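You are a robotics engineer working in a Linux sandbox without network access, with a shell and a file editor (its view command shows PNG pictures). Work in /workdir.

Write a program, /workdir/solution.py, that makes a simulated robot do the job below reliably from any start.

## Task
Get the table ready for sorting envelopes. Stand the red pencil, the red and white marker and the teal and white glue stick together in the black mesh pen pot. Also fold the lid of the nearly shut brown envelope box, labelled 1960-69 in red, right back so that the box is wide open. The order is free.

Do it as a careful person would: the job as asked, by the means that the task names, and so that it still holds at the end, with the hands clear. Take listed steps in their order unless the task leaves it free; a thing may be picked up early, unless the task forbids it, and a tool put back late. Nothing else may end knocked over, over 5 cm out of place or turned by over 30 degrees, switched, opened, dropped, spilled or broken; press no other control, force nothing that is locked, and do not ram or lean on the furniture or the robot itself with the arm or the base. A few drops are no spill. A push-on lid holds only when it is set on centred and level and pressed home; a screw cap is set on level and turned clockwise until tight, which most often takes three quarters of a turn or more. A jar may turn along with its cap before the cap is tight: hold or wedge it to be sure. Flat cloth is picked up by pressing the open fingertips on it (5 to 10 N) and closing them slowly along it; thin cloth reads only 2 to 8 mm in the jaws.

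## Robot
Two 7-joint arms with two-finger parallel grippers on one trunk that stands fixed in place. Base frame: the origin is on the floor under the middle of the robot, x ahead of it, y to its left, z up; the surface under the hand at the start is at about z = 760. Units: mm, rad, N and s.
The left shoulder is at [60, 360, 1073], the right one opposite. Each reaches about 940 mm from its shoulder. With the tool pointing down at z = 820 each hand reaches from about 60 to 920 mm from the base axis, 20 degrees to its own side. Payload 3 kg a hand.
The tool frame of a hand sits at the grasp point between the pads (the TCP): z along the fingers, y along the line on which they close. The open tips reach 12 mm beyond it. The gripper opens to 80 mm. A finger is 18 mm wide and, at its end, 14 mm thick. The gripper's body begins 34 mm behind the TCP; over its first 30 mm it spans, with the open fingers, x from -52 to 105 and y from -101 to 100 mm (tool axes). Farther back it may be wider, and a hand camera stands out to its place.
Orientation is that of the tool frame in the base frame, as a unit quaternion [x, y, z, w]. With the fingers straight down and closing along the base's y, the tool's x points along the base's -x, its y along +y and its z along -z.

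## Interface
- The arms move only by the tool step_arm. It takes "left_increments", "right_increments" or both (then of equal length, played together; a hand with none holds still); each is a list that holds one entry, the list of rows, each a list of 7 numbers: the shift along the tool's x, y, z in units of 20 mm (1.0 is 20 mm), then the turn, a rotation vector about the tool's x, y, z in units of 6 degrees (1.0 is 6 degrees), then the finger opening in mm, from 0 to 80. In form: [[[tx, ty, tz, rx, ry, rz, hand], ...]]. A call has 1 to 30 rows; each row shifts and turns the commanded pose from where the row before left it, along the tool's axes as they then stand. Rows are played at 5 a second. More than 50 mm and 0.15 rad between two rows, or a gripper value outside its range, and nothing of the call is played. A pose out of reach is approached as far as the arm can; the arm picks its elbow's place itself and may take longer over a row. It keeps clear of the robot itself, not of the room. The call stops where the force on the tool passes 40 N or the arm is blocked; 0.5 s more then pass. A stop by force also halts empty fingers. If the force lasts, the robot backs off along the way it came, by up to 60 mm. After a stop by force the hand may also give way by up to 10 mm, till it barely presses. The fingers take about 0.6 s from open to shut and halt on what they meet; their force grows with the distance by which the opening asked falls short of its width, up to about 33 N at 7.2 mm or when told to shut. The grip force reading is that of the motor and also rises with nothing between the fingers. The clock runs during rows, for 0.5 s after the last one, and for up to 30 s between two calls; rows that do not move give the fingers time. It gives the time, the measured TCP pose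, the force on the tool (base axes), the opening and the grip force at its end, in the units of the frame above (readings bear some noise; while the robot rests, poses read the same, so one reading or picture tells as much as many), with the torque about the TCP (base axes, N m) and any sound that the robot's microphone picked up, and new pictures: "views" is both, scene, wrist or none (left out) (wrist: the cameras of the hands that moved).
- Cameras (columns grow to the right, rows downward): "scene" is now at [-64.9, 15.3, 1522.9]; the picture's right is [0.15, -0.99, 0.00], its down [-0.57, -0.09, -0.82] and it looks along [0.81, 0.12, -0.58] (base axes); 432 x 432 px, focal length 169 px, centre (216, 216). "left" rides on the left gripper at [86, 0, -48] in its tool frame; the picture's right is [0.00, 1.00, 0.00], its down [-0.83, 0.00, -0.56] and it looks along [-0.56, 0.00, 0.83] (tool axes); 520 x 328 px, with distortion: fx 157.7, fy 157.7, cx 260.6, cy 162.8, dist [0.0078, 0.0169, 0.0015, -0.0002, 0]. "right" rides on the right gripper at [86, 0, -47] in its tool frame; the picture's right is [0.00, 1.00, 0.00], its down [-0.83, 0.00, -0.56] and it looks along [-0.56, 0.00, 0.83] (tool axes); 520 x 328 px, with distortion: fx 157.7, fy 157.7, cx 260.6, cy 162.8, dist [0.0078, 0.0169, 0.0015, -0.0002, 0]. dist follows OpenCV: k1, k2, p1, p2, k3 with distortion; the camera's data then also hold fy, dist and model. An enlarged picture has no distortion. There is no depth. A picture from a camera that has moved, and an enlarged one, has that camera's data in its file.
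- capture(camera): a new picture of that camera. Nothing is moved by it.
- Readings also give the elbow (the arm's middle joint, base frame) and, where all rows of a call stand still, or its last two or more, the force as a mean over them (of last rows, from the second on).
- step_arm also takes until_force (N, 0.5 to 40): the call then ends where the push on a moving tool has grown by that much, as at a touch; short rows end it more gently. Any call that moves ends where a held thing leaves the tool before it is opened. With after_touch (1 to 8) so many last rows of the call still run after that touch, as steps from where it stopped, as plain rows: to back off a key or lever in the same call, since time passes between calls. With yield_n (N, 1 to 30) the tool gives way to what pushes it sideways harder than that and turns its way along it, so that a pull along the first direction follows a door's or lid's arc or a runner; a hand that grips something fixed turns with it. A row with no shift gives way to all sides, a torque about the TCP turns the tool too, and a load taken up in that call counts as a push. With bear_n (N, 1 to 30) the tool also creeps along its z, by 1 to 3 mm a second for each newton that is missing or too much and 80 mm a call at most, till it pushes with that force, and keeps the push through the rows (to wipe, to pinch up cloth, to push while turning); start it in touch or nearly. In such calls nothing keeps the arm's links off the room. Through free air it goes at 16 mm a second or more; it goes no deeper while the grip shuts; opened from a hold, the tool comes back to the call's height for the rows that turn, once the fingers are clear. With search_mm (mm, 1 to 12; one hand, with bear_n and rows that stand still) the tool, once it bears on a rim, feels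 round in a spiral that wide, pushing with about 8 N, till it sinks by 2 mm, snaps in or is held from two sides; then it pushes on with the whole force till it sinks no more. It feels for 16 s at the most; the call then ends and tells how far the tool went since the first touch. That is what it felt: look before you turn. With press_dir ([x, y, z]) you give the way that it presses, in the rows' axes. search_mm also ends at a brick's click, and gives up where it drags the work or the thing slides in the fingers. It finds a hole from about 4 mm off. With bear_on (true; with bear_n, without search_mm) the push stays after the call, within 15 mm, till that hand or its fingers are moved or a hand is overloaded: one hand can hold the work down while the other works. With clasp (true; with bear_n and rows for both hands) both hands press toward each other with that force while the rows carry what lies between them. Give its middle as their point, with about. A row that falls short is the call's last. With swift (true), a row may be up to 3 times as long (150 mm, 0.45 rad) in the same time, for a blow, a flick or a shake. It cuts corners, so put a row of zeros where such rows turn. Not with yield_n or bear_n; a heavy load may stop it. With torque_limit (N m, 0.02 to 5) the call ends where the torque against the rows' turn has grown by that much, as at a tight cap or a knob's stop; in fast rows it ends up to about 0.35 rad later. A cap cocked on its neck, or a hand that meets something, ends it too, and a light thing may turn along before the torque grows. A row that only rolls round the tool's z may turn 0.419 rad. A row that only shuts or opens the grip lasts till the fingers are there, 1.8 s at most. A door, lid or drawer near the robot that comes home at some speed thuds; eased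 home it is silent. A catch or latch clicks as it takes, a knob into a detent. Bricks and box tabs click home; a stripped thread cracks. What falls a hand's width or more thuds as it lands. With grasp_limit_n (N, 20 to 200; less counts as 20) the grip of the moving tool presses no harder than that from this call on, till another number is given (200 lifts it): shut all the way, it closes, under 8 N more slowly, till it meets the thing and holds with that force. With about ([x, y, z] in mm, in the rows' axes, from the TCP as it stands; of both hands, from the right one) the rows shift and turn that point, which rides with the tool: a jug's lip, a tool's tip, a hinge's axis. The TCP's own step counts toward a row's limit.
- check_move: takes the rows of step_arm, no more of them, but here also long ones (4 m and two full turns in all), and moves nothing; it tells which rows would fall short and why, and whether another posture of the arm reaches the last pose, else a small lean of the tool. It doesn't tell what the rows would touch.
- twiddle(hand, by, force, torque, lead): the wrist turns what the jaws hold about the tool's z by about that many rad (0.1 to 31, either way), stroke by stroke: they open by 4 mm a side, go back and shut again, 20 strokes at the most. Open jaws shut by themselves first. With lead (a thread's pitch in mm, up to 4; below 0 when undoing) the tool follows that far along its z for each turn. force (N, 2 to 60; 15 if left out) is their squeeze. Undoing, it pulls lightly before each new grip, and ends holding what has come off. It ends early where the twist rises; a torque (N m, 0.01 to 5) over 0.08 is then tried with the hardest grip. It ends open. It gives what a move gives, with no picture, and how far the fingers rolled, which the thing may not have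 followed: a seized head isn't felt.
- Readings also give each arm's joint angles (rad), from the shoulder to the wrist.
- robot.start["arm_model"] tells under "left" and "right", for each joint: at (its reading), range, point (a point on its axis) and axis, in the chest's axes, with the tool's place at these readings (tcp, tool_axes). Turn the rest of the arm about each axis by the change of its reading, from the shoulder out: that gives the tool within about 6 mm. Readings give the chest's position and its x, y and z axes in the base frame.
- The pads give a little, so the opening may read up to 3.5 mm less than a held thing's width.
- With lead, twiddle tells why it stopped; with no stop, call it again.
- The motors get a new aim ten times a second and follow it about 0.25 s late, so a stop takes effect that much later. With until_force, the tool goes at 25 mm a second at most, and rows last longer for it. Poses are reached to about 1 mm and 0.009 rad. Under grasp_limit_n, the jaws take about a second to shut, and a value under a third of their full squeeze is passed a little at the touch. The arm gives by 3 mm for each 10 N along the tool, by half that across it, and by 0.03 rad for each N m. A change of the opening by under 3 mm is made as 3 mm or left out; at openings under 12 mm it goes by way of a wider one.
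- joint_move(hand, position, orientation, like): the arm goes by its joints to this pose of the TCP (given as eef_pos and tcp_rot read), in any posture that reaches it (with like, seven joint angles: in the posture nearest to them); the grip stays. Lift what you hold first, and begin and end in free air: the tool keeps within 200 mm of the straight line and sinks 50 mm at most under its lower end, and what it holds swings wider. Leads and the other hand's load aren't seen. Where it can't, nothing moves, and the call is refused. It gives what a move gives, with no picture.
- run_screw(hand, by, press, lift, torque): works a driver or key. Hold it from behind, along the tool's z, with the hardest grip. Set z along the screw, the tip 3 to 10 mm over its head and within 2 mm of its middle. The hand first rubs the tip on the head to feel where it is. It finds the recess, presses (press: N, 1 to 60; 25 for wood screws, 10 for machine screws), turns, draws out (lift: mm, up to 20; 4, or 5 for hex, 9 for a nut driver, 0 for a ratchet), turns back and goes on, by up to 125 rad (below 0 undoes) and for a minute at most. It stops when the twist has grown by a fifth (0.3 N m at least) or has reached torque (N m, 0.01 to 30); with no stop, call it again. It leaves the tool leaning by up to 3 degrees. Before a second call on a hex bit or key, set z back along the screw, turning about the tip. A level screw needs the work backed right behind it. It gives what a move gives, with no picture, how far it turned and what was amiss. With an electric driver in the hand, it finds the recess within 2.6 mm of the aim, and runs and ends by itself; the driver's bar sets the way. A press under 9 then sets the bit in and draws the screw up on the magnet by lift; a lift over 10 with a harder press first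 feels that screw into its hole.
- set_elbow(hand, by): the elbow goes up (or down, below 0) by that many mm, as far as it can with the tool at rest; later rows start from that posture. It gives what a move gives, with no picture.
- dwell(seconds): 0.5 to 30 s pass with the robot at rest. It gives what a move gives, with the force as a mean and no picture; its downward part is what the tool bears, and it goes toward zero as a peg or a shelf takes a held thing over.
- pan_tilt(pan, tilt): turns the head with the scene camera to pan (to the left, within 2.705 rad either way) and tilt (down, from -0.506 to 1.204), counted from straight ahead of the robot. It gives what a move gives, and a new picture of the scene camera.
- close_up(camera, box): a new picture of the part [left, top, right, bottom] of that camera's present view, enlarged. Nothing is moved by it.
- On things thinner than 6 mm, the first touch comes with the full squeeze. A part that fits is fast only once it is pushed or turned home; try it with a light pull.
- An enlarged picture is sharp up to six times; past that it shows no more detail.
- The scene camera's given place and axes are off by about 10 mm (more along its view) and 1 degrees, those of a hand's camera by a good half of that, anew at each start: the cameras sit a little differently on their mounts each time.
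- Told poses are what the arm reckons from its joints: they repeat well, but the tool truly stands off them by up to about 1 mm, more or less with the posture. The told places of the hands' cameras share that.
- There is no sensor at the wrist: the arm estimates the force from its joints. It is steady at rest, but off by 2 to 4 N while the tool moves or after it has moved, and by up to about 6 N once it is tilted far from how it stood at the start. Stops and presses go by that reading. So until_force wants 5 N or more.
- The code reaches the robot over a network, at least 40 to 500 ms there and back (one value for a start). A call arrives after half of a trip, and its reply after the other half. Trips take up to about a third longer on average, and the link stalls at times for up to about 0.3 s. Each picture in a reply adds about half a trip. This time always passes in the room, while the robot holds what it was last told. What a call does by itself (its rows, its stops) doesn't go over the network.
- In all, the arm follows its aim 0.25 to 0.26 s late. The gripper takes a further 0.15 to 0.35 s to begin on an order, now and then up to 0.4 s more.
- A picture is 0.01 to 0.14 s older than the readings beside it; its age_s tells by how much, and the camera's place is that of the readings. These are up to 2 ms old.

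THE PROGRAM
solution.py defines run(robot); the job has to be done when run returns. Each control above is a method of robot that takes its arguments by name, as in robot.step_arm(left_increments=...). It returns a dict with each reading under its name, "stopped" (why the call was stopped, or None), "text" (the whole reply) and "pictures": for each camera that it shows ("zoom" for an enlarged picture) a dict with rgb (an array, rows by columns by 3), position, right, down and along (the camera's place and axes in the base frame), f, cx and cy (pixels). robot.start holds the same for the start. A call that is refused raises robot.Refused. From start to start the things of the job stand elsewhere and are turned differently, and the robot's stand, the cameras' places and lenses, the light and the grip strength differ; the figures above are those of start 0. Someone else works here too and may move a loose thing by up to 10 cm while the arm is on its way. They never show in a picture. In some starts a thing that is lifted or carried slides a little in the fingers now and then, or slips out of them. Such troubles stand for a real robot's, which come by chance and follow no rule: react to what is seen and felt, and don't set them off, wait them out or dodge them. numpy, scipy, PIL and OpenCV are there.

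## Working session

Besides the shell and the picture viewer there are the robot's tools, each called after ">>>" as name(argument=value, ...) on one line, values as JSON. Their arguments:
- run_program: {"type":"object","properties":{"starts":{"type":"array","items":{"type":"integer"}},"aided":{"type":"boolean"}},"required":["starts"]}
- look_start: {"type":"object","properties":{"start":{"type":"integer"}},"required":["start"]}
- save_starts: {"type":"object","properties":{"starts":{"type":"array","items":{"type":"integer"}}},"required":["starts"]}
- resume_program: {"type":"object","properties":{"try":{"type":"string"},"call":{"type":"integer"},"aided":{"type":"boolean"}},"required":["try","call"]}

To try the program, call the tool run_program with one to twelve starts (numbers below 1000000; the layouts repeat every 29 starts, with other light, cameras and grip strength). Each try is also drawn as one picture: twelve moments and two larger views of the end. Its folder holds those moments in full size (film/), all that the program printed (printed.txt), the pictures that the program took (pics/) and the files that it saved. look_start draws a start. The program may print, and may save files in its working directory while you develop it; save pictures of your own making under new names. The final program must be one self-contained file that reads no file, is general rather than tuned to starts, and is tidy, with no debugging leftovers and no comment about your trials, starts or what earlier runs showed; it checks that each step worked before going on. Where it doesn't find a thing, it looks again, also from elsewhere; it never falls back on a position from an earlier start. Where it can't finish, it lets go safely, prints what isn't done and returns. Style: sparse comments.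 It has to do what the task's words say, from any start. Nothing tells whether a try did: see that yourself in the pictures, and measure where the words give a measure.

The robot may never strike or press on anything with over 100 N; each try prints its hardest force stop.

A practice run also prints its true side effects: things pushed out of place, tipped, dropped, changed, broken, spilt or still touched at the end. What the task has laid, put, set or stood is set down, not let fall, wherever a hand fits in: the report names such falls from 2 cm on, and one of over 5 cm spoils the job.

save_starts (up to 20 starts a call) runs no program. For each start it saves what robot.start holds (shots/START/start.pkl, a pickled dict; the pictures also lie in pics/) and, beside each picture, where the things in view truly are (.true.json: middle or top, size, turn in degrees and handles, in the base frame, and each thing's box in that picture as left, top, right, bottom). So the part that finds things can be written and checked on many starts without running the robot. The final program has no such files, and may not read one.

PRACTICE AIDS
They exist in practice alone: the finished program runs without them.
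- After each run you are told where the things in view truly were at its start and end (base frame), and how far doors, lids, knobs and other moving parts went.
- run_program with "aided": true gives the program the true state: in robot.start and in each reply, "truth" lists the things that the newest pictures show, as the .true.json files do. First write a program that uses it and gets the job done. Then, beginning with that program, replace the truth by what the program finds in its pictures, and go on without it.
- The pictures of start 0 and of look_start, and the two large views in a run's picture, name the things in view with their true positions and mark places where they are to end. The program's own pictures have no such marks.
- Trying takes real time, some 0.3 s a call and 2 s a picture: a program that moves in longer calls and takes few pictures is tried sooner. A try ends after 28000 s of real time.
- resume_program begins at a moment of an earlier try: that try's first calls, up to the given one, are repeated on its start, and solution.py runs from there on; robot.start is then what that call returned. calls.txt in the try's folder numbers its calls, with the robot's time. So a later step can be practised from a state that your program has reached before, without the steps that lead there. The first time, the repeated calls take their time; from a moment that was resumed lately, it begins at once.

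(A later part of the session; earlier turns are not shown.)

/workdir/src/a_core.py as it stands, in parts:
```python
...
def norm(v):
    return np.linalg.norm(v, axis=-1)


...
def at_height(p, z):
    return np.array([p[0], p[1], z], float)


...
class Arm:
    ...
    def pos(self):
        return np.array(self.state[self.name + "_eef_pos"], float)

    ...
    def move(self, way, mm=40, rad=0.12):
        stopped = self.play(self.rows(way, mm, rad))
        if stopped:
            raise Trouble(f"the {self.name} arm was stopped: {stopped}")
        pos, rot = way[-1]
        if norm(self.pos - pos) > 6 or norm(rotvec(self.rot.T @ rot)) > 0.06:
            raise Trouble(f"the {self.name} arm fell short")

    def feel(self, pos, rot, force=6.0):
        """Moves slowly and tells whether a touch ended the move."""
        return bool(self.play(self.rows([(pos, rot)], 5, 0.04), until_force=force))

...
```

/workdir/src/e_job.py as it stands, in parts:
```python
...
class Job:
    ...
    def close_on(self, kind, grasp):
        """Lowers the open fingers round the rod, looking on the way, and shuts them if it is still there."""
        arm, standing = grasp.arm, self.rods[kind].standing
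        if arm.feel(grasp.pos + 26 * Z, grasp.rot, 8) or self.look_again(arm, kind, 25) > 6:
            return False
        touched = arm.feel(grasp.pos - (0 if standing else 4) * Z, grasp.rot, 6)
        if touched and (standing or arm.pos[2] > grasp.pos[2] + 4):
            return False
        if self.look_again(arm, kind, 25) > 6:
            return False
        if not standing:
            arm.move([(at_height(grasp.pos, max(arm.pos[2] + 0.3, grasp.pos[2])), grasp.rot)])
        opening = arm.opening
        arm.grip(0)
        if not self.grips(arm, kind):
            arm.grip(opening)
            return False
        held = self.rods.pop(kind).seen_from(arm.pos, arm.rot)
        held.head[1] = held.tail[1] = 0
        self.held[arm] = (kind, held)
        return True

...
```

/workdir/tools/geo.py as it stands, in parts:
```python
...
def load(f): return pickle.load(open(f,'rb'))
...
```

```bash
cd /workdir && ls runs/011_start0 && cat runs/011_start0/printed.txt && sed -n 90,112p runs/011_start0/calls.txt && cat tools/pm.py
```

```text
calls.txt
film
film.png
p000_left_.pkl
p000_right_.pkl
p000_scene_.pkl
p005_left_calibrate.pkl
p007_left_calibrate.pkl
p009_left_calibrate.pkl
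p011_left_calibrate.pkl
p013_left_calibrate.pkl
p015_left_calibrate.pkl
p020_right_calibrate.pkl
p022_right_calibrate.pkl
p024_right_calibrate.pkl
p026_right_calibrate.pkl
p028_right_calibrate.pkl
p030_right_calibrate.pkl
p033_scene_survey.pkl
p034_scene_z_survey.pkl
p035_scene_z_survey.pkl
p036_scene_z_survey.pkl
p039_right_z_inspectpot.pkl
p045_left_z_lookagain-glue.pkl
p047_left_z_lookagain-glue.pkl
p049_left_z_lookagain-glue.pkl
p052_left_z_checkhold.pkl
p056_left_z_followpot.pkl
p057_left_z_checkhold.pkl
p059_left_z_checkhold.pkl
p067_left_z_inspectpot.pkl
p072_right_z_measurebox.pkl
p094_scene_checklid.pkl
p095_scene_z_checklid.pkl
p099_left_z_lookagain-marker.pkl
p101_left_z_lookagain-marker.pkl
p103_left_z_lookagain-marker.pkl
p107_left_z_checkhold.pkl
p112_left_z_followpot.pkl
p113_left_z_checkhold.pkl
p115_left_z_checkhold.pkl
p126_right_z_inspectpot.pkl
p132_left_z_lookagain-pencil.pkl
p134_left_z_lookagain-pencil.pkl
p136_left_z_lookagain-pencil.pkl
p140_left_z_checkhold.pkl
p145_left_z_followpot.pkl
p146_left_z_checkhold.pkl
p148_left_z_checkhold.pkl
p160_right_z_inspectpot.pkl
pics
printed.txt
solution.py
[30 t=50.5] survey
[36 t=56.0] stand-glue
   grasp left [501. 443. 852.] z [-0.  0. -1.] direct True
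[51 t=78.3] insert-glue
   held 52 glue stick centre in tool [ 0.4  1.1 43. ] was [ 0.7  0.  43.9] tilt 1 exp 90 gap 24.2 80.0
   held 57 glue stick centre in tool [ 1.3  0.1 43.5] was [ 0.7  0.  43.9] tilt 7 exp 83 gap 23.8 80.0
   held 59 glue stick centre in tool [ 0.1 -0.3 43.6] was [ 0.7  0.  43.9] tilt 7 exp 83 gap 23.8 80.0
[67 t=100.7] foldlid
[95 t=158.1] stand-marker
   grasp left [455.  21. 775.] z [-0.13 -0.68 -0.72] direct True
   [102] step_arm stopped: stopped in row 6 (left hand): the force on the tool passed its limit at 40 N (the readings are from after the stop); the commanded pose is now the measured one
[106 t=175.2] insert-marker
   held 107 marker centre in tool [28.9  0.9 38.4] was [29.   0.  37.4] tilt 0 exp 0 gap 19.5 0.0
   held 113 marker centre in tool [29.5 -0.7 38. ] was [29.   0.  37.4] tilt 66 exp 66 gap 19.5 0.0
   held 115 marker centre in tool [30.7 -1.2 36.8] was [29.   0.  37.4] tilt 90 exp 90 gap 19.5 0.0
[126 t=206.6] stand-pencil
   grasp left [455. 231. 775.] z [-0.42 -0.55 -0.72] direct True
[139 t=226.5] insert-pencil
   held 140 pencil centre in tool [34.6 -0.1 50.2] was [34.4  0.  50. ] tilt 4 exp 0 gap 5.9 0.0
   held 146 pencil centre in tool [35.2 -0.3 49.6] was [34.4  0.  50. ] tilt 66 exp 66 gap 5.9 0.0
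   held 148 pencil centre in tool [35.2 -0.1 49.9] was [34.4  0.  50. ] tilt 90 exp 90 gap 5.9 0.0
Done.
real 230 cpu 2
  end glue stick [462.0, -253.0, 812.0] 0 [764.0, 861.0]
  end marker pen [428.0, -249.0, 831.0] 90 [764.0, 899.0]
  end pencil [435.0, -282.0, 848.0] 76 [764.0, 932.0]
  end pen pot [446.0, -254.0, 809.0] 0 [760.0, 858.0]
90 152.6 s joint_move
91 153.4 s step_arm
92 156.0 s joint_move
93 156.8 s step_arm
94 158.1 s pan_tilt
95 158.3 s close_up
96 159.9 s step_arm
97 163.2 s joint_move
98 164.8 s step_arm
99 164.9 s close_up
100 169.4 s step_arm
101 169.5 s close_up
102 171.4 s step_arm
103 171.5 s close_up
104 172.4 s step_arm
105 173.8 s step_arm
106 175.2 s step_arm
107 175.3 s close_up
108 176.8 s step_arm
109 176.9 s check_move
110 183.5 s step_arm
111 184.9 s step_arm
112 185.0 s close_up
# montage of pickled pictures: pm.py cols scale files...
import sys,pickle,cv2,numpy as np
cols,sc=int(sys.argv[1]),float(sys.argv[2])
ims=[]
for f in sys.argv[3:]:
    if f.endswith('.pkl'):
        d=pickle.load(open(f,'rb')); im=cv2.imdecode(np.frombuffer(d['png'],np.uint8),1)
    else: im=cv2.imread(f)
    im=cv2.resize(im,None,fx=sc,fy=sc,interpolation=cv2.INTER_CUBIC if sc>1 else cv2.INTER_AREA)
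    p=f.split('/')
    cv2.putText(im,(p[1][4:] if len(p)>2 else '')+' '+p[-1][:-4],(3,12),0,0.42,(0,255,255),1,cv2.LINE_AA); ims.append(im)
w=max(i.shape[1] for i in ims);h=max(i.shape[0] for i in ims)
W=np.zeros((h*((len(ims)+cols-1)//cols),w*cols,3),np.uint8)
for i,im in enumerate(ims): W[h*(i//cols):h*(i//cols)+im.shape[0],w*(i%cols):w*(i%cols)+im.shape[1]]=im
cv2.imwrite('view/m.png',W)
```

```bash
cd /workdir && python tools/pm.py 3 1 runs/011_start0/p099* runs/011_start0/p101* runs/011_start0/p103* runs/011_start0/p132* runs/011_start0/p134* runs/011_start0/p136* && python - <<'E'
import pickle,glob,numpy as np
for n in (99,101,103,107,132,134,136):
    d=pickle.load(open(glob.glob(f'runs/011_start0/p{n:03d}*')[0],'rb'))
    s=d['state']; print(n,s['left_eef_pos'],s['left_tcp_rot'],s['left_wrist_force'],s['left_torque'],s['left_finger_gap'],s['left_elbow'],s['left_joint angles'])
    for t in d['truth']:
        if t['name'] in('marker pen','pencil'): print('    ',t['name'],t['centre'],t['yaw'])
E
```

```text
99 [454.3, 21.2, 893.5] [-0.589, 0.715, -0.239, -0.29] [-2.0, 0.5, 0.2] [-0.16, -0.16, 0.09] 44.1 [183.1, 284.0, 1366.0] [0.517, 0.204, 0.059, 2.382, 1.321, 0.719, 0.833]
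     marker pen [446.0, -26.0, 769.0] 79.0
     pencil [419.0, 183.0, 764.0] 53.0
101 [454.3, 20.5, 800.4] [-0.59, 0.715, -0.238, -0.29] [-1.8, -0.1, 0.3] [-0.05, 0.02, 0.19] 44.1 [238.9, 247.9, 1322.0] [0.539, 0.449, 0.045, 2.295, 1.506, 0.682, 0.593]
     marker pen [446.0, -26.0, 769.0] 79.0
     pencil [419.0, 183.0, 764.0] 53.0
103 [456.1, 21.4, 775.7] [-0.59, 0.715, -0.238, -0.29] [-1.1, 2.0, 2.8] [-0.14, 0.07, 0.04] 44.1 [255.0, 241.1, 1307.0] [0.531, 0.518, 0.051, 2.262, 1.543, 0.677, 0.538]
     marker pen [446.0, -26.0, 769.0] 79.0
     pencil [419.0, 183.0, 764.0] 53.0
107 [454.9, 20.4, 806.6] [-0.59, 0.715, -0.238, -0.289] [-1.9, -1.8, -1.4] [-0.05, -0.02, 0.08] 19.5 [235.9, 251.1, 1325.0] [0.534, 0.433, 0.051, 2.302, 1.494, 0.681, 0.609]
     marker pen [445.0, -26.0, 799.0] 80.0
     pencil [419.0, 183.0, 764.0] 53.0
132 [455.5, 231.1, 893.0] [-0.412, 0.83, -0.169, -0.335] [-2.0, 0.0, -1.2] [-0.11, 0.07, 0.0] 34.3 [194.9, 349.2, 1370.1] [0.093, 0.173, -0.017, 2.388, 0.695, 1.168, 0.518]
     marker pen [428.0, -249.0, 831.0] -99.0
     pencil [419.0, 183.0, 764.0] 53.0
134 [455.5, 231.2, 799.6] [-0.413, 0.83, -0.169, -0.334] [-1.8, 1.2, -0.1] [-0.14, 0.04, 0.04] 34.3 [260.9, 341.0, 1329.9] [0.091, 0.408, 0.007, 2.347, 0.773, 1.009, 0.384]
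     marker pen [428.0, -249.0, 831.0] -99.0
     pencil [419.0, 183.0, 764.0] 53.0
136 [455.6, 231.3, 775.7] [-0.413, 0.83, -0.165, -0.337] [-2.8, -1.4, -0.4] [0.11, -0.12, -0.02] 34.3 [276.9, 339.9, 1315.8] [0.089, 0.476, 0.012, 2.323, 0.787, 0.979, 0.361]
     marker pen [428.0, -249.0, 831.0] -99.0
     pencil [419.0, 183.0, 764.0] 53.0
```

View /workdir/view/m.png

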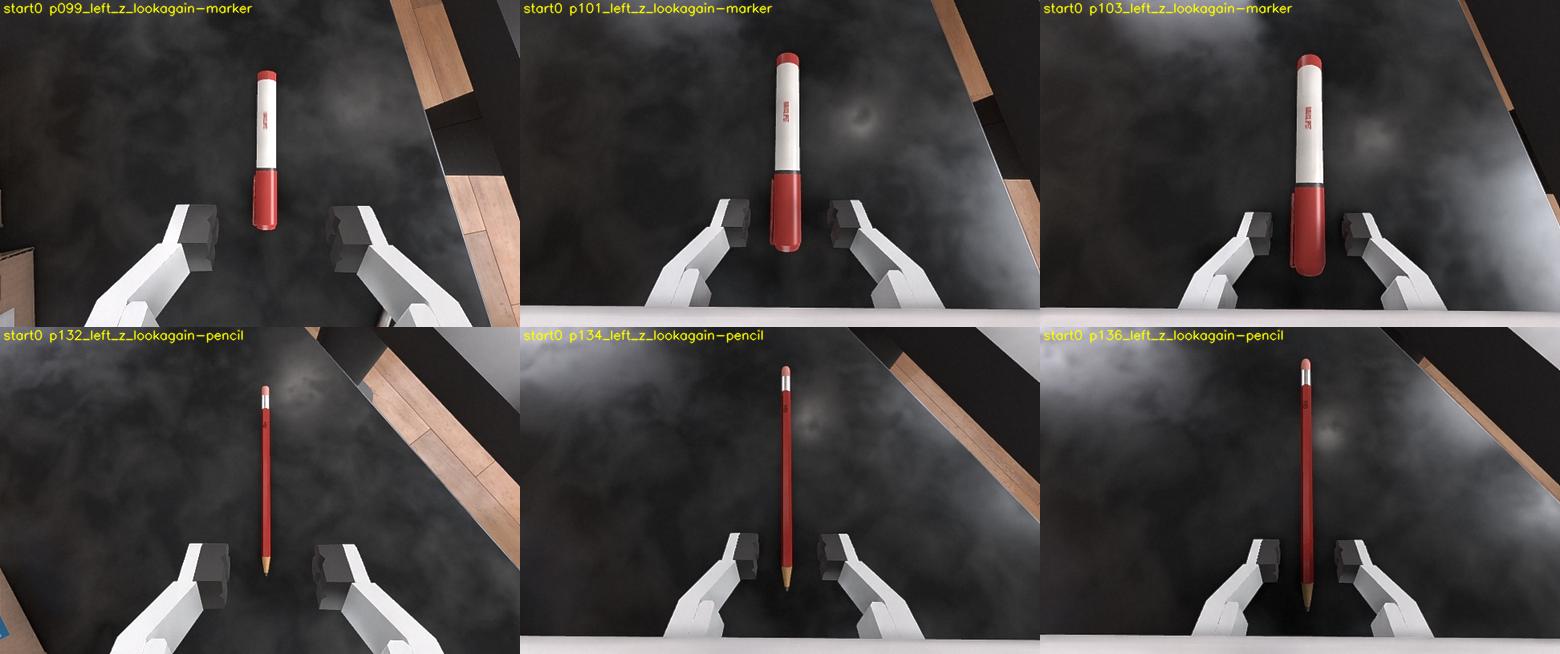

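```bash
cd /workdir && python - <<'E'
s=open('src/e_job.py').read()
s=s.replace("touched = arm.feel(grasp.pos - (0 if standing else 4) * Z, grasp.rot, 6)","touched = arm.feel(grasp.pos, grasp.rot, 6)")
s=s.replace("arm.move([(at_height(grasp.pos, max(arm.pos[2] + 0.3, grasp.pos[2])), grasp.rot)])","arm.move([(at_height(grasp.pos, max(arm.pos[2] + 0.2, grasp.pos[2])), grasp.rot)])")
open('src/e_job.py','w').write(s)
E
cat > build.sh <<'E'
#!/bin/bash
cd /workdir
case $1 in
 truth) cat src/a_core.py src/b_things.py src/c_view.py src/d_truth.py src/e_job.py src/dev.py src/z_dev.py > solution.py;;
 dev) cat src/a_core.py src/b_things.py src/c_view.py src/d_vision.py src/e_job.py src/dev.py src/z_dev.py > solution.py;;
 final) cat src/a_core.py src/b_things.py src/c_view.py src/d_vision.py src/e_job.py > solution.py;;
esac
python -c "import ast;ast.parse(open('solution.py').read())" && wc -l solution.py
E
chmod +x build.sh && ./build.sh truth; nproc; free -g; df -h /workdir | tail -1; du -sh runs
```

```text
1027 solution.py
2
               total        used        free      shared  buff/cache   available
Mem:               3           0           3           0           0           3
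Swap:              0           0           0
/dev/vda        252G  1.6G   80G   2% /
125M	runs
```

>>> run_program(starts=[1,2,4,13,15,26], aided=true)

```text
start 1: the program ran to its end; ended at 628 s after 519 calls; force stops 0; side effects: pen pot was pushed out of place; picture: runs/012_start1/film.png
truly, at the start (base frame, mm): glue stick middle [475.0, 67.0, 808.0], turned -133.0 degrees; pen pot middle [383.0, -217.0, 809.0], turned 98.0 degrees; marker pen middle [433.0, -65.0, 769.0], turned -97.0 degrees; pencil middle [584.0, 64.0, 764.0], turned -56.0 degrees; sixties envelope box lid middle [839.0, 35.0, 907.0], turned to 18.2 degrees (shut 0.0, open 178.0); first-day cover stack middle [652.0, 372.0, 820.0], turned -91.0 degrees; first-day cover stack middle [665.0, 372.0, 820.0], turned -91.0 degrees; first-day cover stack middle [679.0, 372.0, 820.0], turned -91.0 degrees; first-day cover stack middle [692.0, 371.0, 820.0], turned -91.0 degrees; first-day cover stack middle [705.0, 371.0, 820.0], turned -91.0 degrees
truly, at the end (base frame, mm): glue stick middle [446.0, -249.0, 812.0], turned -157.0 degrees; pen pot middle [426.0, -245.0, 809.0], turned 106.0 degrees; marker pen middle [368.0, -213.0, 822.0], turned 151.0 degrees; pencil middle [396.0, -240.0, 849.0], turned -13.0 degrees; sixties envelope box lid middle [840.0, 254.0, 894.0], turned to 180.1 degrees (shut 0.0, open 178.0)
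truly, parts that move: sixties envelope box lid turns from 0 (shut) to 178 (open) degrees: 18.2 at the start, 18.2 to 180.1 on the way, 180.1 at the end
 366. -215.  890.] z [-0.  0. -1.] direct True
   grasp left [ 366. -215.  890.] z [-0.  0. -1.] direct True
   grasp left [ 366. -215.  890.] z [-0.  0. -1.] direct True
   grasp left [ 366. -215.  890.] z [-0.  0. -1.] direct True
   grasp left [ 366. -215.  890.] z [-0.  0. -1.] direct True
   grasp left [ 366. -215.  890.] z [-0.  0. -1.] direct True
the marker could not be grasped
[276 t=359.4] recover
[279 t=362.6] stand-marker
[285 t=368.0] survey
   grasp left [ 366. -215.  890.] z [-0.  0. -1.] direct True
   grasp left [ 366. -215.  890.] z [-0.  0. -1.] direct True
   grasp left [ 366. -215.  890.] z [-0.  0. -1.] direct True
   grasp left [ 366. -215.  890.] z [-0.  0. -1.] direct True
   grasp left [ 366. -215.  890.] z [-0.  0. -1.] direct True
   grasp left [ 366. -215.  890.] z [-0.  0. -1.] direct True
the marker could not be grasped
[352 t=440.4] recover
[355 t=443.6] stand-marker
[361 t=449.1] survey
   grasp left [ 366. -215.  890.] z [-0.  0. -1.] direct True
   grasp left [ 366. -215.  890.] z [-0.  0. -1.] direct True
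   grasp left [ 366. -215.  890.] z [-0.  0. -1.] direct True
   grasp left [ 366. -215.  890.] z [-0.  0. -1.] direct True
   grasp left [ 366. -215.  890.] z [-0.  0. -1.] direct True
   grasp left [ 366. -215.  890.] z [-0.  0. -1.] direct True
the marker could not be grasped
[428 t=523.9] recover
[431 t=527.1] stand-pencil
[437 t=532.6] survey
   grasp right [550. 114. 775.] z [ 0.39 -0.58 -0.72] direct True
[454 t=555.9] insert-pencil
   held 455 pencil centre in tool [36.   0.6 50.7] was [35.8  0.  50.1] tilt 2 exp 0 gap 69.0 6.6
   held 460 pencil centre in tool [35.8 -0.2 49.7] was [35.8  0.  50.1] tilt 66 exp 66 gap 69.0 6.6
   held 462 pencil centre in tool [36.3  0.2 50.6] was [35.8  0.  50.1] tilt 90 exp 89 gap 69.0 6.6
[471 t=581.2] stand-glue
[471 t=581.2] stand-marker
no way to grasp the marker
[471 t=581.2] recover
[473 t=583.4] stand-marker
[478 t=586.9] survey
no way to grasp the marker
[484 t=591.7] recover
[486 t=594.2] stand-marker
[491 t=599.1] survey
no way to grasp the marker
[497 t=603.5] recover
[499 t=605.9] stand-marker
[504 t=611.4] survey
no way to grasp the marker
[510 t=616.4] recover
[512 t=618.9] stand-pencil
Not done: the marker is not in the pen pot
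real 630 cpu 7
  end glue stick [446.0, -249.0, 812.0] 0 [764.0, 861.0]
  end marker pen [368.0, -213.0, 822.0] 113 [757.0, 888.0]
  end pencil [396.0, -240.0, 849.0] 80 [763.0, 934.0]
  end pen pot [426.0, -245.0, 809.0] 0 [760.0, 858.0]

start 2: the program crashed; ended at 79 s after 52 calls; force stops 0; side effects: glue stick is still touched; picture: runs/012_start2/film.png
truly, at the start (base frame, mm): glue stick middle [544.0, 91.0, 808.0], turned -1.0 degrees; pen pot middle [425.0, -132.0, 809.0], turned -92.0 degrees; marker pen middle [347.0, 4.0, 769.0], turned 53.0 degrees; pencil middle [582.0, -168.0, 764.0], turned -77.0 degrees; sixties envelope box lid middle [839.0, 35.0, 907.0], turned to 18.2 degrees (shut 0.0, open 178.0)
truly, at the end (base frame, mm): glue stick middle [543.0, 91.0, 839.0], turned -1.0 degrees; pen pot middle [425.0, -132.0, 809.0], turned -92.0 degrees; marker pen middle [347.0, 4.0, 769.0], turned 53.0 degrees; pencil middle [582.0, -168.0, 764.0], turned -77.0 degrees; sixties envelope box lid middle [839.0, 35.0, 907.0], turned to 18.2 degrees (shut 0.0, open 178.0); first-day cover stack middle [695.0, -138.0, 820.0], turned -88.0 degrees; first-day cover stack middle [706.0, -138.0, 820.0], turned -88.0 degrees; first-day cover stack middle [720.0, -137.0, 820.0], turned -88.0 degrees; first-day cover stack middle [736.0, -137.0, 820.0], turned -88.0 degrees; first-day cover stack middle [652.0, 372.0, 820.0], turned -91.0 degrees; first-day cover stack middle [665.0, 372.0, 820.0], turned -91.0 degrees; first-day cover stack middle [749.0, -137.0, 820.0], turned -88.0 degrees; sixties envelope box middle [849.0, 57.0, 821.0], turned -90.0 degrees; first-day cover stack middle [679.0, 372.0, 820.0], turned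 -91.0 degrees; first-day cover stack middle [761.0, -136.0, 820.0], turned -88.0 degrees; first-day cover stack middle [692.0, 371.0, 820.0], turned -91.0 degrees
truly, parts that move: sixties envelope box lid turns from 0 (shut) to 178 (open) degrees: 18.2 at the start, 18.2 to 18.2 on the way, 18.2 at the end
[30 t=51.4] survey
[36 t=56.8] stand-glue
   grasp left [544.  91. 852.] z [ 0.  0. -1.] direct True
[51 t=79.2] insert-glue
solution.py:442: RuntimeWarning: invalid value encountered in arcsin
  print('   held',DEV.n,kind.name,'centre in tool',c.round(1),'was',held.middle.round(1),'tilt',t['tilt'],'exp',round(np.degrees(np.arcsin(abs((rot@held.axis)[2])))),'gap',DEV.state['left_finger_gap'],DEV.state['right_finger_gap'])
Traceback (most recent call last):
  File "solution.py", line 1024, in run
    t=_time.time(); job.run()
                    ~~~~~~~^^
  File "solution.py", line 956, in run
    self.attempt(self.stand, GLUE)
    ~~~~~~~~~~~~^^^^^^^^^^^^^^^^^^
  File "solution.py", line 946, in attempt
    return step(*args)
  File "solution.py", line 1012, in g
    r=f(self,*a,**k)
  File "solution.py", line 850, in stand
    self.insert(grasp.arm, kind)
    ~~~~~~~~~~~^^^^^^^^^^^^^^^^^
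  File "solution.py", line 1012, in g
    r=f(self,*a,**k)
  File "solution.py", line 738, in insert
    foot, upright = hang(self.check_hold(arm))
                         ~~~~~~~~~~~~~~~^^^^^
  File "solution.py", line 1012, in g
    r=f(self,*a,**k)
  File "solution.py", line 703, in check_hold
    held = find_held(view, kind, held, arm.pos, arm.rot)
  File "solution.py", line 442, in find_held
    print('   held',DEV.n,kind.name,'centre in tool',c.round(1),'was',held.middle.round(1),'tilt',t['tilt'],'exp',round(np.degrees(np.arcsin(abs((rot@held.axis)[2])))),'gap',DEV.state['left_finger_gap'],DEV.state['right_finger_gap'])
                                                                                                                  ~~~~~^^^^^^^^^^^^^^^^^^^^^^^^^^^^^^^^^^^^^^^^^^^^^^^^
ValueError: cannot convert float NaN to integer

start 4: the program ran to its end; ended at 475 s after 375 calls; force stops 0; side effects: pencil on the floor; pencil was dropped, not set down; picture: runs/012_start4/film.png
truly, at the start (base frame, mm): glue stick middle [385.0, 439.0, 808.0], turned -38.0 degrees; pen pot middle [379.0, -338.0, 809.0], turned -20.0 degrees; marker pen middle [452.0, 32.0, 769.0], turned 109.0 degrees; pencil middle [469.0, 245.0, 764.0], turned 12.0 degrees; sixties envelope box lid middle [889.0, 85.0, 907.0], turned to 18.2 degrees (shut 0.0, open 178.0)
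truly, at the end (base frame, mm): glue stick middle [396.0, -348.0, 812.0], turned 125.0 degrees; pen pot middle [379.0, -338.0, 809.0], turned -20.0 degrees; marker pen middle [375.0, -321.0, 831.0], turned -151.0 degrees; pencil middle [119.0, 261.0, 4.0], turned -55.0 degrees; sixties envelope box lid middle [890.0, 304.0, 894.0], turned to 180.1 degrees (shut 0.0, open 178.0)
truly, parts that move: sixties envelope box lid turns from 0 (shut) to 178 (open) degrees: 18.2 at the start, 18.2 to 180.1 on the way, 180.1 at the end
.  44.5] tilt 0 exp 90 gap 23.6 80.0
[68 t=97.7] stand-glue
[73 t=104.5] survey
   grasp left [ 572. -135.  852.] z [ 0.  0. -1.] direct True
[89 t=122.2] insert-glue
   held 90 glue stick centre in tool [-0.  -0.2 43.9] was [ 0.7  0.  44.4] tilt 0 exp 90 gap 23.6 80.0
   held 95 glue stick centre in tool [ 0.4  0.2 43.4] was [ 0.7  0.  44.4] tilt 7 exp 83 gap 23.6 80.0
   held 97 glue stick centre in tool [ 0.6 -0.  43.5] was [ 0.7  0.  44.4] tilt 7 exp 83 gap 23.6 80.0
[107 t=146.4] foldlid
[133 t=197.8] stand-marker
   grasp left [467. -13. 775.] z [-0.23  0.66 -0.72] direct True
[144 t=214.6] insert-marker
   held 145 marker centre in tool [30.3  0.7 37.1] was [29.9  0.  37.3] tilt 2 exp 0 gap 16.0 0.0
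   held 150 marker centre in tool [30.1  1.  37.5] was [29.9  0.  37.3] tilt 66 exp 66 gap 16.0 0.0
   held 152 marker centre in tool [30.   0.8 37.8] was [29.9  0.  37.3] tilt 90 exp 90 gap 16.0 0.0
[163 t=241.9] stand-pencil
   grasp right [410. 233. 775.] z [ 0.68  0.14 -0.72] direct True
[174 t=258.8] insert-pencil
   held 175 pencil centre in tool [35.8 -0.3 50.8] was [35.6  0.  50.8] tilt 1 exp 0 gap 27.9 6.1
   [178] step_arm stopped: stopped in row 14 (right hand): the held thing left the tool; the commanded pose is now the measured one
   [178] heard thud
the right arm was stopped: stopped in row 14 (right hand): the held thing left the tool; the commanded pose is now the measured one
[178 t=264.2] recover
   [179] heard thud
[179 t=265.2] setdown
the pencil slipped out of the fingers
[181 t=266.9] stand-pencil
[187 t=272.7] survey
not found on the table
[207 t=294.8] recover
[209 t=296.8] stand-pencil
[214 t=303.2] survey
not found on the table
[234 t=325.1] recover
[236 t=327.3] stand-pencil
[241 t=333.1] survey
not found on the table
[261 t=354.4] recover
[263 t=356.4] stand-glue
[268 t=362.3] stand-marker
[268 t=362.3] stand-pencil
[268 t=362.3] survey
not found on the table
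[288 t=382.2] recover
[290 t=384.3] stand-pencil
[295 t=390.1] survey
not found on the table
[315 t=411.2] recover
[317 t=413.2] stand-pencil
[322 t=418.9] survey
not found on the table
[342 t=440.1] recover
[344 t=442.2] stand-pencil
[349 t=448.0] survey
not found on the table
[369 t=468.0] recover
Not done: the pencil is not in the pen pot
real 488 cpu 6
  end glue stick [396.0, -348.0, 812.0] 0 [764.0, 861.0]
  end marker pen [375.0, -321.0, 831.0] 90 [764.0, 899.0]
  end pencil [119.0, 261.0, 4.0] 144 [-2.0, 9.0]
  end pen pot [379.0, -338.0, 809.0] 0 [760.0, 858.0]

start 13: the program ran to its end; ended at 234 s after 153 calls; force stops 0; side effects: none; picture: runs/012_start13/film.png
truly, at the start (base frame, mm): glue stick middle [442.0, 298.0, 808.0], turned 160.0 degrees; pen pot middle [527.0, -59.0, 809.0], turned 175.0 degrees; marker pen middle [440.0, -50.0, 769.0], turned -90.0 degrees; pencil middle [383.0, 35.0, 764.0], turned -86.0 degrees; sixties envelope box lid middle [889.0, 35.0, 907.0], turned to 18.2 degrees (shut 0.0, open 178.0)
truly, at the end (base frame, mm): glue stick middle [542.0, -64.0, 812.0], turned 144.0 degrees; pen pot middle [527.0, -59.0, 809.0], turned 175.0 degrees; marker pen middle [519.0, -44.0, 831.0], turned -78.0 degrees; pencil middle [504.0, -79.0, 849.0], turned 37.0 degrees; sixties envelope box lid middle [890.0, 254.0, 894.0], turned to 180.1 degrees (shut 0.0, open 178.0)
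truly, parts that move: sixties envelope box lid turns from 0 (shut) to 178 (open) degrees: 18.2 at the start, 18.2 to 180.1 on the way, 180.1 at the end
[30 t=48.8] survey
[36 t=54.1] stand-glue
   grasp right [442. 298. 852.] z [ 0.  0. -1.] direct True
[49 t=71.3] insert-glue
   held 50 glue stick centre in tool [-0.8  0.  44.4] was [-0.8  0.  44.3] tilt 0 exp 90 gap 80.0 23.9
   held 55 glue stick centre in tool [-1.3 -0.3 43.8] was [-0.8  0.  44.3] tilt 7 exp 83 gap 80.0 23.9
   held 57 glue stick centre in tool [-1.  -0.4 43.8] was [-0.8  0.  44.3] tilt 7 exp 83 gap 80.0 23.9
[65 t=90.3] foldlid
[91 t=140.6] stand-marker
   grasp left [440.  -2. 775.] z [ 0.   -0.69 -0.72] direct True
[102 t=157.2] insert-marker
   held 103 marker centre in tool [30.6  0.6 37.4] was [29.8  0.  37.8] tilt 2 exp 0 gap 16.1 0.0
   held 109 marker centre in tool [29.7  0.9 37.6] was [29.8  0.  37.8] tilt 66 exp 66 gap 16.1 0.0
   held 111 marker centre in tool [30.6  1.2 38. ] was [29.8  0.  37.8] tilt 90 exp 90 gap 16.1 0.0
[122 t=188.3] stand-pencil
   grasp right [379.  95. 775.] z [ 0.05 -0.69 -0.72] direct True
[133 t=202.6] insert-pencil
   held 134 pencil centre in tool [35.1  0.1 49.7] was [35.3  0.  50.2] tilt 4 exp 0 gap 28.1 6.3
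   held 139 pencil centre in tool [35.2 -0.5 49.6] was [35.3  0.  50.2] tilt 66 exp 66 gap 28.1 6.2
   held 141 pencil centre in tool [35.5 -0.2 50.6] was [35.3  0.  50.2] tilt 90 exp 90 gap 28.1 6.2
Done.
real 260 cpu 2
  end glue stick [542.0, -64.0, 812.0] 0 [764.0, 861.0]
  end marker pen [519.0, -44.0, 831.0] 90 [764.0, 899.0]
  end pencil [504.0, -79.0, 849.0] 83 [763.0, 935.0]
  end pen pot [527.0, -59.0, 809.0] 0 [760.0, 858.0]

start 15: the program ran to its end; ended at 476 s after 298 calls; force stops 1, the hardest at 49 N; side effects: pen pot was pushed out of place; picture: runs/012_start15/film.png
truly, at the start (base frame, mm): glue stick middle [395.0, 358.0, 808.0], turned 3.0 degrees; pen pot middle [576.0, -11.0, 809.0], turned -89.0 degrees; marker pen middle [341.0, -74.0, 769.0], turned 19.0 degrees; pencil middle [388.0, 159.0, 764.0], turned -85.0 degrees; sixties envelope box lid middle [839.0, 35.0, 907.0], turned to 18.2 degrees (shut 0.0, open 178.0); first-day cover stack middle [652.0, 372.0, 820.0], turned -91.0 degrees; first-day cover stack middle [665.0, 372.0, 820.0], turned -91.0 degrees; first-day cover stack middle [679.0, 372.0, 820.0], turned -91.0 degrees; first-day cover stack middle [692.0, 372.0, 820.0], turned -91.0 degrees
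truly, at the end (base frame, mm): glue stick middle [609.0, 76.0, 812.0], turned -139.0 degrees; pen pot middle [590.0, 74.0, 809.0], turned -84.0 degrees; marker pen middle [573.0, 79.0, 829.0], turned 33.0 degrees; pencil middle [584.0, 44.0, 850.0], turned -90.0 degrees; sixties envelope box lid middle [807.0, 268.0, 894.0], turned to 180.1 degrees (shut 0.0, open 178.0)
truly, parts that move: sixties envelope box lid turns from 0 (shut) to 178 (open) degrees: 18.2 at the start, 18.2 to 180.1 on the way, 180.1 at the end
 [23.1  0.  32.1] tilt 120 exp 90 gap 16.2 0.0
[169 t=273.0] stand-marker
[175 t=278.9] survey
   grasp left [430. -88. 775.] z [-0.69 -0.01 -0.72] direct True
[192 t=304.3] insert-marker
   held 193 marker centre in tool [23.   0.6 31.6] was [22.3  0.  32.2] tilt 33 exp 36 gap 16.2 0.0
   held 198 marker centre in tool [23.5  1.4 32.1] was [22.3  0.  32.2] tilt 71 exp 30 gap 16.2 0.0
   [199] step_arm stopped: stopped in row 14 (left hand): the force on the tool passed its limit at 49 N (the readings are from after the stop); the commanded pose is now the measured one
the left arm was stopped: stopped in row 14 (left hand): the force on the tool passed its limit at 49 N (the readings are from after the stop); the commanded pose is now the measured one
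[199 t=316.6] recover
[199 t=316.6] setdown
   held 200 marker centre in tool [24.1  1.2 31.5] was [22.3  0.  32.2] tilt 109 exp 76 gap 16.2 0.0
[211 t=335.5] stand-marker
[217 t=342.8] survey
   grasp left [430. -90. 775.] z [-0.69 -0.05 -0.72] direct True
[234 t=367.8] insert-marker
   held 235 marker centre in tool [28.   0.3 35.6] was [28.1  0.  36. ] tilt 18 exp 18 gap 16.2 0.0
   [237] check: left hand would fall short: row 10, 11, 12 (row 10: joint 5, 6 at its end (1 is at the shoulder); short by 18.0 mm and 0.401 rad; another posture of the arm reaches the last pose)
   held 242 marker centre in tool [27.3  0.7 35.7] was [28.1  0.  36. ] tilt 68 exp 48 gap 16.2 0.0
   held 244 marker centre in tool [27.5  0.7 36.3] was [28.1  0.  36. ] tilt 107 exp 90 gap 16.2 0.0
   held 247 marker centre in tool [26.2  1.2 38.3] was [28.1  0.  36. ] tilt 110 exp 90 gap 16.2 0.0
   held 252 marker centre in tool [25.7  1.3 37.7] was [26.2  0.  38.3] tilt 71 exp 52 gap 16.2 0.0
   held 254 marker centre in tool [25.5  0.9 38.1] was [26.2  0.  38.3] tilt 106 exp 90 gap 16.2 0.0
[265 t=417.4] stand-pencil
   grasp left [393.  99. 775.] z [-0.06  0.69 -0.72] direct True
[278 t=440.4] insert-pencil
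   held 279 pencil centre in tool [36.  -0.1 50.4] was [35.7  0.  50. ] tilt 1 exp 0 gap 6.2 0.0
   held 284 pencil centre in tool [35.5 -0.2 50.1] was [35.7  0.  50. ] tilt 66 exp 66 gap 6.1 0.0
   held 286 pencil centre in tool [35.3  0.2 50.2] was [35.7  0.  50. ] tilt 90 exp 90 gap 6.1 0.0
Done.
real 561 cpu 5
  end glue stick [609.0, 76.0, 812.0] 0 [764.0, 861.0]
  end marker pen [573.0, 79.0, 829.0] 108 [762.0, 897.0]
  end pencil [584.0, 44.0, 850.0] 92 [764.0, 935.0]
  end pen pot [590.0, 74.0, 809.0] 0 [760.0, 858.0]

start 26: the program ran to its end; ended at 280 s after 150 calls; force stops 0; side effects: none; picture: runs/012_start26/film.png
truly, at the start (base frame, mm): glue stick middle [507.0, 100.0, 808.0], turned 9.0 degrees; pen pot middle [402.0, -514.0, 809.0], turned -33.0 degrees; marker pen middle [356.0, -151.0, 769.0], turned -110.0 degrees; pencil middle [483.0, -174.0, 764.0], turned 118.0 degrees; sixties envelope box lid middle [789.0, -15.0, 907.0], turned to 18.2 degrees (shut 0.0, open 178.0); first-day cover stack middle [645.0, -188.0, 820.0], turned -88.0 degrees; first-day cover stack middle [656.0, -188.0, 820.0], turned -88.0 degrees; first-day cover stack middle [670.0, -187.0, 820.0], turned -88.0 degrees; first-day cover stack middle [686.0, -187.0, 820.0], turned -88.0 degrees; first-day cover stack middle [699.0, -187.0, 820.0], turned -88.0 degrees; first-day cover stack middle [711.0, -186.0, 820.0], turned -88.0 degrees; first-day cover stack middle [725.0, -186.0, 820.0], turned -88.0 degrees; crumpled paper ball middle [554.0, -454.0, 775.0], turned -10.0 degrees; crumpled paper ball middle [575.0, -454.0, 775.0], turned -50.0 degrees; first-day cover stack middle [738.0, -186.0, 820.0], turned -88.0 degrees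; crumpled paper ball middle [565.0, -472.0, 775.0], turned -90.0 degrees
truly, at the end (base frame, mm): glue stick middle [398.0, -531.0, 812.0], turned -95.0 degrees; pen pot middle [402.0, -514.0, 809.0], turned -33.0 degrees; marker pen middle [398.0, -498.0, 831.0], turned 144.0 degrees; pencil middle [432.0, -509.0, 849.0], turned 10.0 degrees; sixties envelope box lid middle [790.0, 204.0, 894.0], turned to 180.1 degrees (shut 0.0, open 178.0)
truly, parts that move: sixties envelope box lid turns from 0 (shut) to 178 (open) degrees: 18.2 at the start, 18.2 to 180.1 on the way, 180.1 at the end; seventies envelope box lid turns from 0 (shut) to 178 (open) degrees: 212 at the start, 212 to 212 on the way, 212 at the end
[30 t=58.9] survey
[36 t=65.4] stand-glue
   grasp right [507. 100. 852.] z [ 0.  0. -1.] direct True
[49 t=86.5] insert-glue
   held 50 glue stick centre in tool [-0.6  0.3 43.4] was [-0.1  0.  44. ] tilt 0 exp 90 gap 80.1 24.1
   held 55 glue stick centre in tool [ 0.2  0.1 43.5] was [-0.1  0.  44. ] tilt 7 exp 83 gap 80.1 24.1
   held 57 glue stick centre in tool [-0.2 -0.3 43.4] was [-0.1  0.  44. ] tilt 7 exp 83 gap 80.1 24.1
[65 t=112.6] foldlid
[91 t=172.4] stand-marker
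   grasp right [ 372. -106.  775.] z [-0.2  -0.54 -0.82] direct True
[102 t=193.1] insert-marker
   held 103 marker centre in tool [35.9  0.2 33.3] was [35.8  0.  32.9] tilt 1 exp 0 gap 0.0 16.1
   held 108 marker centre in tool [36.3  0.6 33.2] was [35.8  0.  32.9] tilt 57 exp 57 gap 0.0 16.1
   held 110 marker centre in tool [36.1  0.5 32.7] was [35.8  0.  32.9] tilt 90 exp 90 gap 0.0 16.1
[119 t=224.2] stand-pencil
   grasp right [ 455. -121.  775.] z [ 0.33 -0.61 -0.72] direct True
[130 t=243.8] insert-pencil
   held 131 pencil centre in tool [35.3  0.3 48.9] was [35.   0.  49.6] tilt 4 exp 0 gap 0.0 6.3
   held 136 pencil centre in tool [35.   0.4 49.8] was [35.   0.  49.6] tilt 66 exp 66 gap 0.0 6.3
   held 138 pencil centre in tool [35.8  1.  49.1] was [35.   0.  49.6] tilt 90 exp 90 gap 0.0 6.3
Done.
real 301 cpu 2
  end glue stick [398.0, -531.0, 812.0] 0 [764.0, 861.0]
  end marker pen [398.0, -498.0, 831.0] 90 [764.0, 899.0]
  end pencil [432.0, -509.0, 849.0] 90 [764.0, 935.0]
  end pen pot [402.0, -514.0, 809.0] 0 [760.0, 858.0]
```

```bash
cd /workdir && head -32 runs/012_start1/printed.txt | cut -c1-230; echo ------; head -30 runs/012_start15/printed.txt | cut -c1-230; echo -----; head -12 runs/012_start4/printed.txt | cut -c1-200
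cat > tools/trk.py <<'E'
# track of true places through a run: trk.py rundir [names]
import sys,glob,pickle,numpy as np
last={}
names=sys.argv[2:] or ['glue stick','marker pen','pencil','pen pot','sixties envelope box lid']
for f in sorted(glob.glob(sys.argv[1]+'/p*.pkl')):
    d=pickle.load(open(f,'rb')); out=[]
    for t in d['truth'] or []:
        if t['name'] in names:
            c=np.array(t['centre'])
            if t['name'] not in last or np.linalg.norm(c-last[t['name']])>2.5: out.append(f"{t['name'].split()[0] if 'pot' not in t['name'] else 'pot'} {c.astype(int).tolist()} y{t.get('yaw')} t{t.get('tilt')} {t.get('now','')}"); last[t['name']]=c
    if out: print(f.split('/')[-1][:-4],d['state']['time_s'],'; '.join(out))
E
python tools/trk.py runs/012_start1 | head -24; python tools/trk.py runs/012_start15 | head -24
```

```text
[30 t=49.5] survey
[36 t=54.7] stand-glue
   grasp left [475.  67. 852.] z [ 0.  0. -1.] direct True
[51 t=76.6] insert-glue
   held 52 glue stick centre in tool [-0.1 -0.  43.7] was [ 0.4  0.  44.5] tilt 0 exp 90 gap 23.8 79.9
   held 57 glue stick centre in tool [-0.   0.8 44. ] was [ 0.4  0.  44.5] tilt 7 exp 83 gap 23.8 79.9
   held 59 glue stick centre in tool [ 0.4 -0.2 44.3] was [ 0.4  0.  44.5] tilt 7 exp 83 gap 23.8 79.9
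[67 t=95.7] foldlid
[95 t=151.9] stand-marker
   grasp left [439. -18. 775.] z [-0.08 -0.69 -0.72] direct True
   grasp left [433.   6. 775.] z [-0.05 -0.69 -0.72] direct True
[113 t=177.4] insert-marker
   held 114 marker centre in tool [23.7 -0.7 31.8] was [23.3  0.  31.4] tilt 147 exp 35 gap 16.2 0.0
   held 119 marker centre in tool [22.8 -0.2 31.8] was [23.3  0.  31.4] tilt 118 exp 90 gap 16.2 0.0
   held 121 marker centre in tool [22.7 -0.5 31.7] was [23.3  0.  31.4] tilt 118 exp 90 gap 16.2 0.0
[133 t=203.3] survey
   grasp left [ 366. -215.  890.] z [-0.  0. -1.] direct True
   grasp left [ 366. -215.  890.] z [-0.  0. -1.] direct True
   grasp left [ 366. -215.  890.] z [-0.  0. -1.] direct True
   grasp left [ 366. -215.  890.] z [-0.  0. -1.] direct True
   grasp left [ 366. -215.  890.] z [-0.  0. -1.] direct True
   grasp left [ 366. -215.  890.] z [-0.  0. -1.] direct True
the marker could not be grasped
[200 t=276.9] recover
[203 t=280.1] stand-marker
[209 t=285.6] survey
   grasp left [ 366. -215.  890.] z [-0.  0. -1.] direct True
   grasp left [ 366. -215.  890.] z [-0.  0. -1.] direct True
   grasp left [ 366. -215.  890.] z [-0.  0. -1.] direct True
   grasp left [ 366. -215.  890.] z [-0.  0. -1.] direct True
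   grasp left [ 366. -215.  890.] z [-0.  0. -1.] direct True
   grasp left [ 366. -215.  890.] z [-0.  0. -1.] direct True
------
[30 t=54.6] survey
[36 t=60.5] stand-glue
   grasp left [395. 358. 852.] z [-0.  0. -1.] direct True
[51 t=85.9] insert-glue
   held 52 glue stick centre in tool [-0.  -0.8 43.1] was [ 0.3  0.  43.7] tilt 0 exp 90 gap 24.0 80.0
   held 57 glue stick centre in tool [-0.1 -0.3 42.6] was [ 0.3  0.  43.7] tilt 7 exp 83 gap 24.0 80.0
   held 59 glue stick centre in tool [-0.3 -0.2 43.2] was [ 0.3  0.  43.7] tilt 7 exp 83 gap 24.0 80.0
[69 t=116.6] foldlid
[95 t=174.6] stand-marker
   grasp left [296. -89. 775.] z [ 0.66  0.23 -0.72] direct True
   grasp left [ 350. -141.  775.] z [ 0.66  0.21 -0.72] direct True
[113 t=203.6] insert-marker
   held 114 marker centre in tool [23.7  0.4 32.4] was [23.1  0.  32.1] tilt 34 exp 36 gap 16.2 0.0
   held 120 marker centre in tool [23.5  0.9 31.7] was [23.1  0.  32.1] tilt 71 exp 30 gap 16.2 0.0
   held 123 marker centre in tool [24.1  1.2 32. ] was [23.1  0.  32.1] tilt 71 exp 30 gap 16.2 0.0
   held 126 marker centre in tool [24.1  1.8 32. ] was [23.1  0.  32.1] tilt 71 exp 30 gap 16.2 0.0
   held 129 marker centre in tool [23.7  1.  32.1] was [23.1  0.  32.1] tilt 71 exp 30 gap 16.2 0.0
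   held 132 marker centre in tool [23.2  1.2 30.7] was [23.1  0.  32.1] tilt 120 exp 90 gap 16.2 0.0
   held 135 marker centre in tool [23.9  0.9 31.4] was [23.1  0.  32.1] tilt 120 exp 90 gap 16.2 0.0
   held 140 marker centre in tool [23.6  1.2 31.6] was [23.1  0.  32.1] tilt 71 exp 30 gap 16.2 0.0
   held 143 marker centre in tool [23.8  1.4 31.8] was [23.1  0.  32.1] tilt 71 exp 30 gap 16.2 0.0
   held 145 marker centre in tool [23.5  1.2 30.6] was [23.1  0.  32.1] tilt 120 exp 90 gap 16.2 0.0
   held 148 marker centre in tool [23.3  1.7 31.2] was [23.1  0.  32.1] tilt 120 exp 90 gap 16.2 0.0
   held 153 marker centre in tool [24.3  1.4 32.7] was [23.1  0.  32.1] tilt 71 exp 30 gap 16.2 0.0
   held 155 marker centre in tool [23.9  2.1 31.4] was [23.1  0.  32.1] tilt 120 exp 90 gap 16.2 0.0
the marker would not go into the pot
[157 t=254.5] recover
[157 t=254.5] setdown
   held 158 marker centre in tool [24.   1.6 31.5] was [23.1  0.  32.1] tilt 120 exp 90 gap 16.2 0.0
[169 t=273.0] stand-marker
-----
[30 t=49.9] survey
[36 t=55.2] stand-glue
   grasp left [385. 439. 852.] z [-0.  0. -1.] direct True
[51 t=76.2] insert-glue
   held 52 glue stick centre in tool [-0.3 -0.3 43.7] was [-1.   0.  44.5] tilt 0 exp 90 gap 23.8 80.0
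   [54] check: left hand would fall short: row 8 (row 8: the arm would meet the other arm; short by 77.0 mm and 0.0 rad; another posture of the arm reaches the last pose)
   [56] joint_move refused: it found no way there; nothing moved
the left arm cannot get there: it found no way there; nothing moved
[56 t=79.2] recover
[56 t=79.2] setdown
   held 57 glue stick centre in tool [-0.4 -0.7 46. ] was [-1.   0.  44.5] tilt 0 exp 90 gap 23.6 80.0
[68 t=97.7] stand-glue
p000_left_ 0.0 glue [475, 67, 808] y-133.0 t0 ; pot [383, -217, 809] y98.0 t0 ; marker [433, -65, 769] y-97.0 t0 ; pencil [584, 64, 764] y-56.0 t0 ; sixties [839, 35, 907] yNone tNone 18.2
p052_left_z_checkhold 76.6 glue [476, 67, 839] y-133.0 t0 
p056_left_z_followpot 81.2 glue [392, -223, 930] y-163.0 t7 
p067_left_z_inspectpot 95.7 glue [403, -224, 812] y-165.0 t0 
p094_scene_checklid 151.9 sixties [840, 254, 894] yNone tNone 180.1
p101_left_z_lookagain-marker 163.2 marker [430, -33, 768] y-94.0 t145 
p114_left_z_checkhold 177.4 marker [431, -33, 798] y-94.0 t147 
p118_left_z_followpot 185.0 marker [369, -213, 950] y149.0 t118 
p130_left_z_inspectpot 201.1 glue [446, -249, 812] y-157.0 t0 ; pot [426, -245, 809] y106.0 t0 ; marker [366, -215, 822] y147.0 t112 
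p455_right_z_checkhold 555.9 pencil [584, 63, 793] y-56.0 t2 
p459_right_z_followpot 561.9 pencil [377, -242, 961] y-1.0 t66 
p462_right_z_checkhold 563.9 pencil [412, -242, 967] y-1.0 t90 
p471_right_z_inspectpot 581.2 marker [368, -213, 822] y151.0 t113 ; pencil [396, -240, 849] y-13.0 t80 
p000_left_ 0.0 glue [395, 358, 808] y3.0 t0 ; pot [576, -11, 809] y-89.0 t0 ; marker [341, -74, 769] y19.0 t0 ; pencil [388, 159, 764] y-85.0 t0 ; sixties [839, 35, 907] yNone tNone 18.2
p052_left_z_checkhold 85.9 glue [395, 358, 838] y3.0 t0 
p056_left_z_followpot 94.8 glue [587, -12, 928] y-146.0 t7 
p069_right_z_inspectpot 116.6 glue [592, -11, 812] y-146.0 t0 
p094_scene_checklid 174.6 sixties [839, 254, 894] yNone tNone 180.1
p101_left_z_lookagain-marker 187.2 marker [387, -129, 768] y18.0 t36 
p114_left_z_checkhold 203.6 marker [388, -129, 798] y19.0 t34 
p118_left_z_followpot 211.2 glue [616, -3, 812] y-134.0 t0 ; pot [600, -7, 809] y-77.0 t0 ; marker [574, -64, 919] y107.0 t71 
p122_left_z_followpot 213.4 glue [631, 11, 812] y-131.0 t0 ; pot [615, 6, 809] y-74.0 t0 ; marker [598, -59, 913] y107.0 t71 
p125_left_z_followpot 215.1 glue [632, 28, 812] y-137.0 t0 ; pot [616, 25, 809] y-80.0 t0 ; marker [614, -46, 916] y107.0 t71 
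p128_left_z_followpot 216.7 glue [632, 46, 812] y-143.0 t0 ; pot [615, 44, 809] y-85.0 t0 ; marker [614, -27, 915] y107.0 t71 
p132_left_z_checkhold 221.8 glue [632, 63, 812] y-145.0 t0 ; pot [615, 62, 809] y-88.0 t0 ; marker [598, 49, 949] y-77.0 t120 
p139_left_z_followpot 231.3 marker [615, -21, 916] y108.0 t71 
p142_left_z_followpot 232.9 glue [632, 69, 812] y-145.0 t0 ; pot [615, 70, 809] y-88.0 t0 ; marker [615, -1, 916] y107.0 t71 
p145_left_z_checkhold 237.2 marker [601, 63, 950] y-77.0 t120 
p148_left_z_checkhold 241.2 glue [632, 75, 812] y-145.0 t0 ; pot [615, 76, 809] y-88.0 t0 
p152_left_z_followpot 246.3 marker [620, 28, 917] y107.0 t71 
p155_left_z_checkhold 250.5 marker [605, 91, 949] y-76.0 t120 
p175_left_z_inspectpot 278.9 marker [392, -89, 768] y-179.0 t36 
p193_left_z_checkhold 304.3 marker [392, -88, 799] y-178.0 t33 
p197_left_z_followpot 312.6 marker [570, 23, 918] y63.0 t71 
p200_left_z_checkhold 316.6 marker [595, 59, 955] y-122.0 t109 
p217_left_z_inspectpot 342.8 glue [609, 76, 812] y-139.0 t0 ; pot [591, 74, 809] y-83.0 t0 ; marker [385, -93, 769] y-176.0 t18 ; sixties [807, 268, 894] yNone tNone 180.1
p235_left_z_checkhold 367.8 marker [385, -92, 799] y-175.0 t18 
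```

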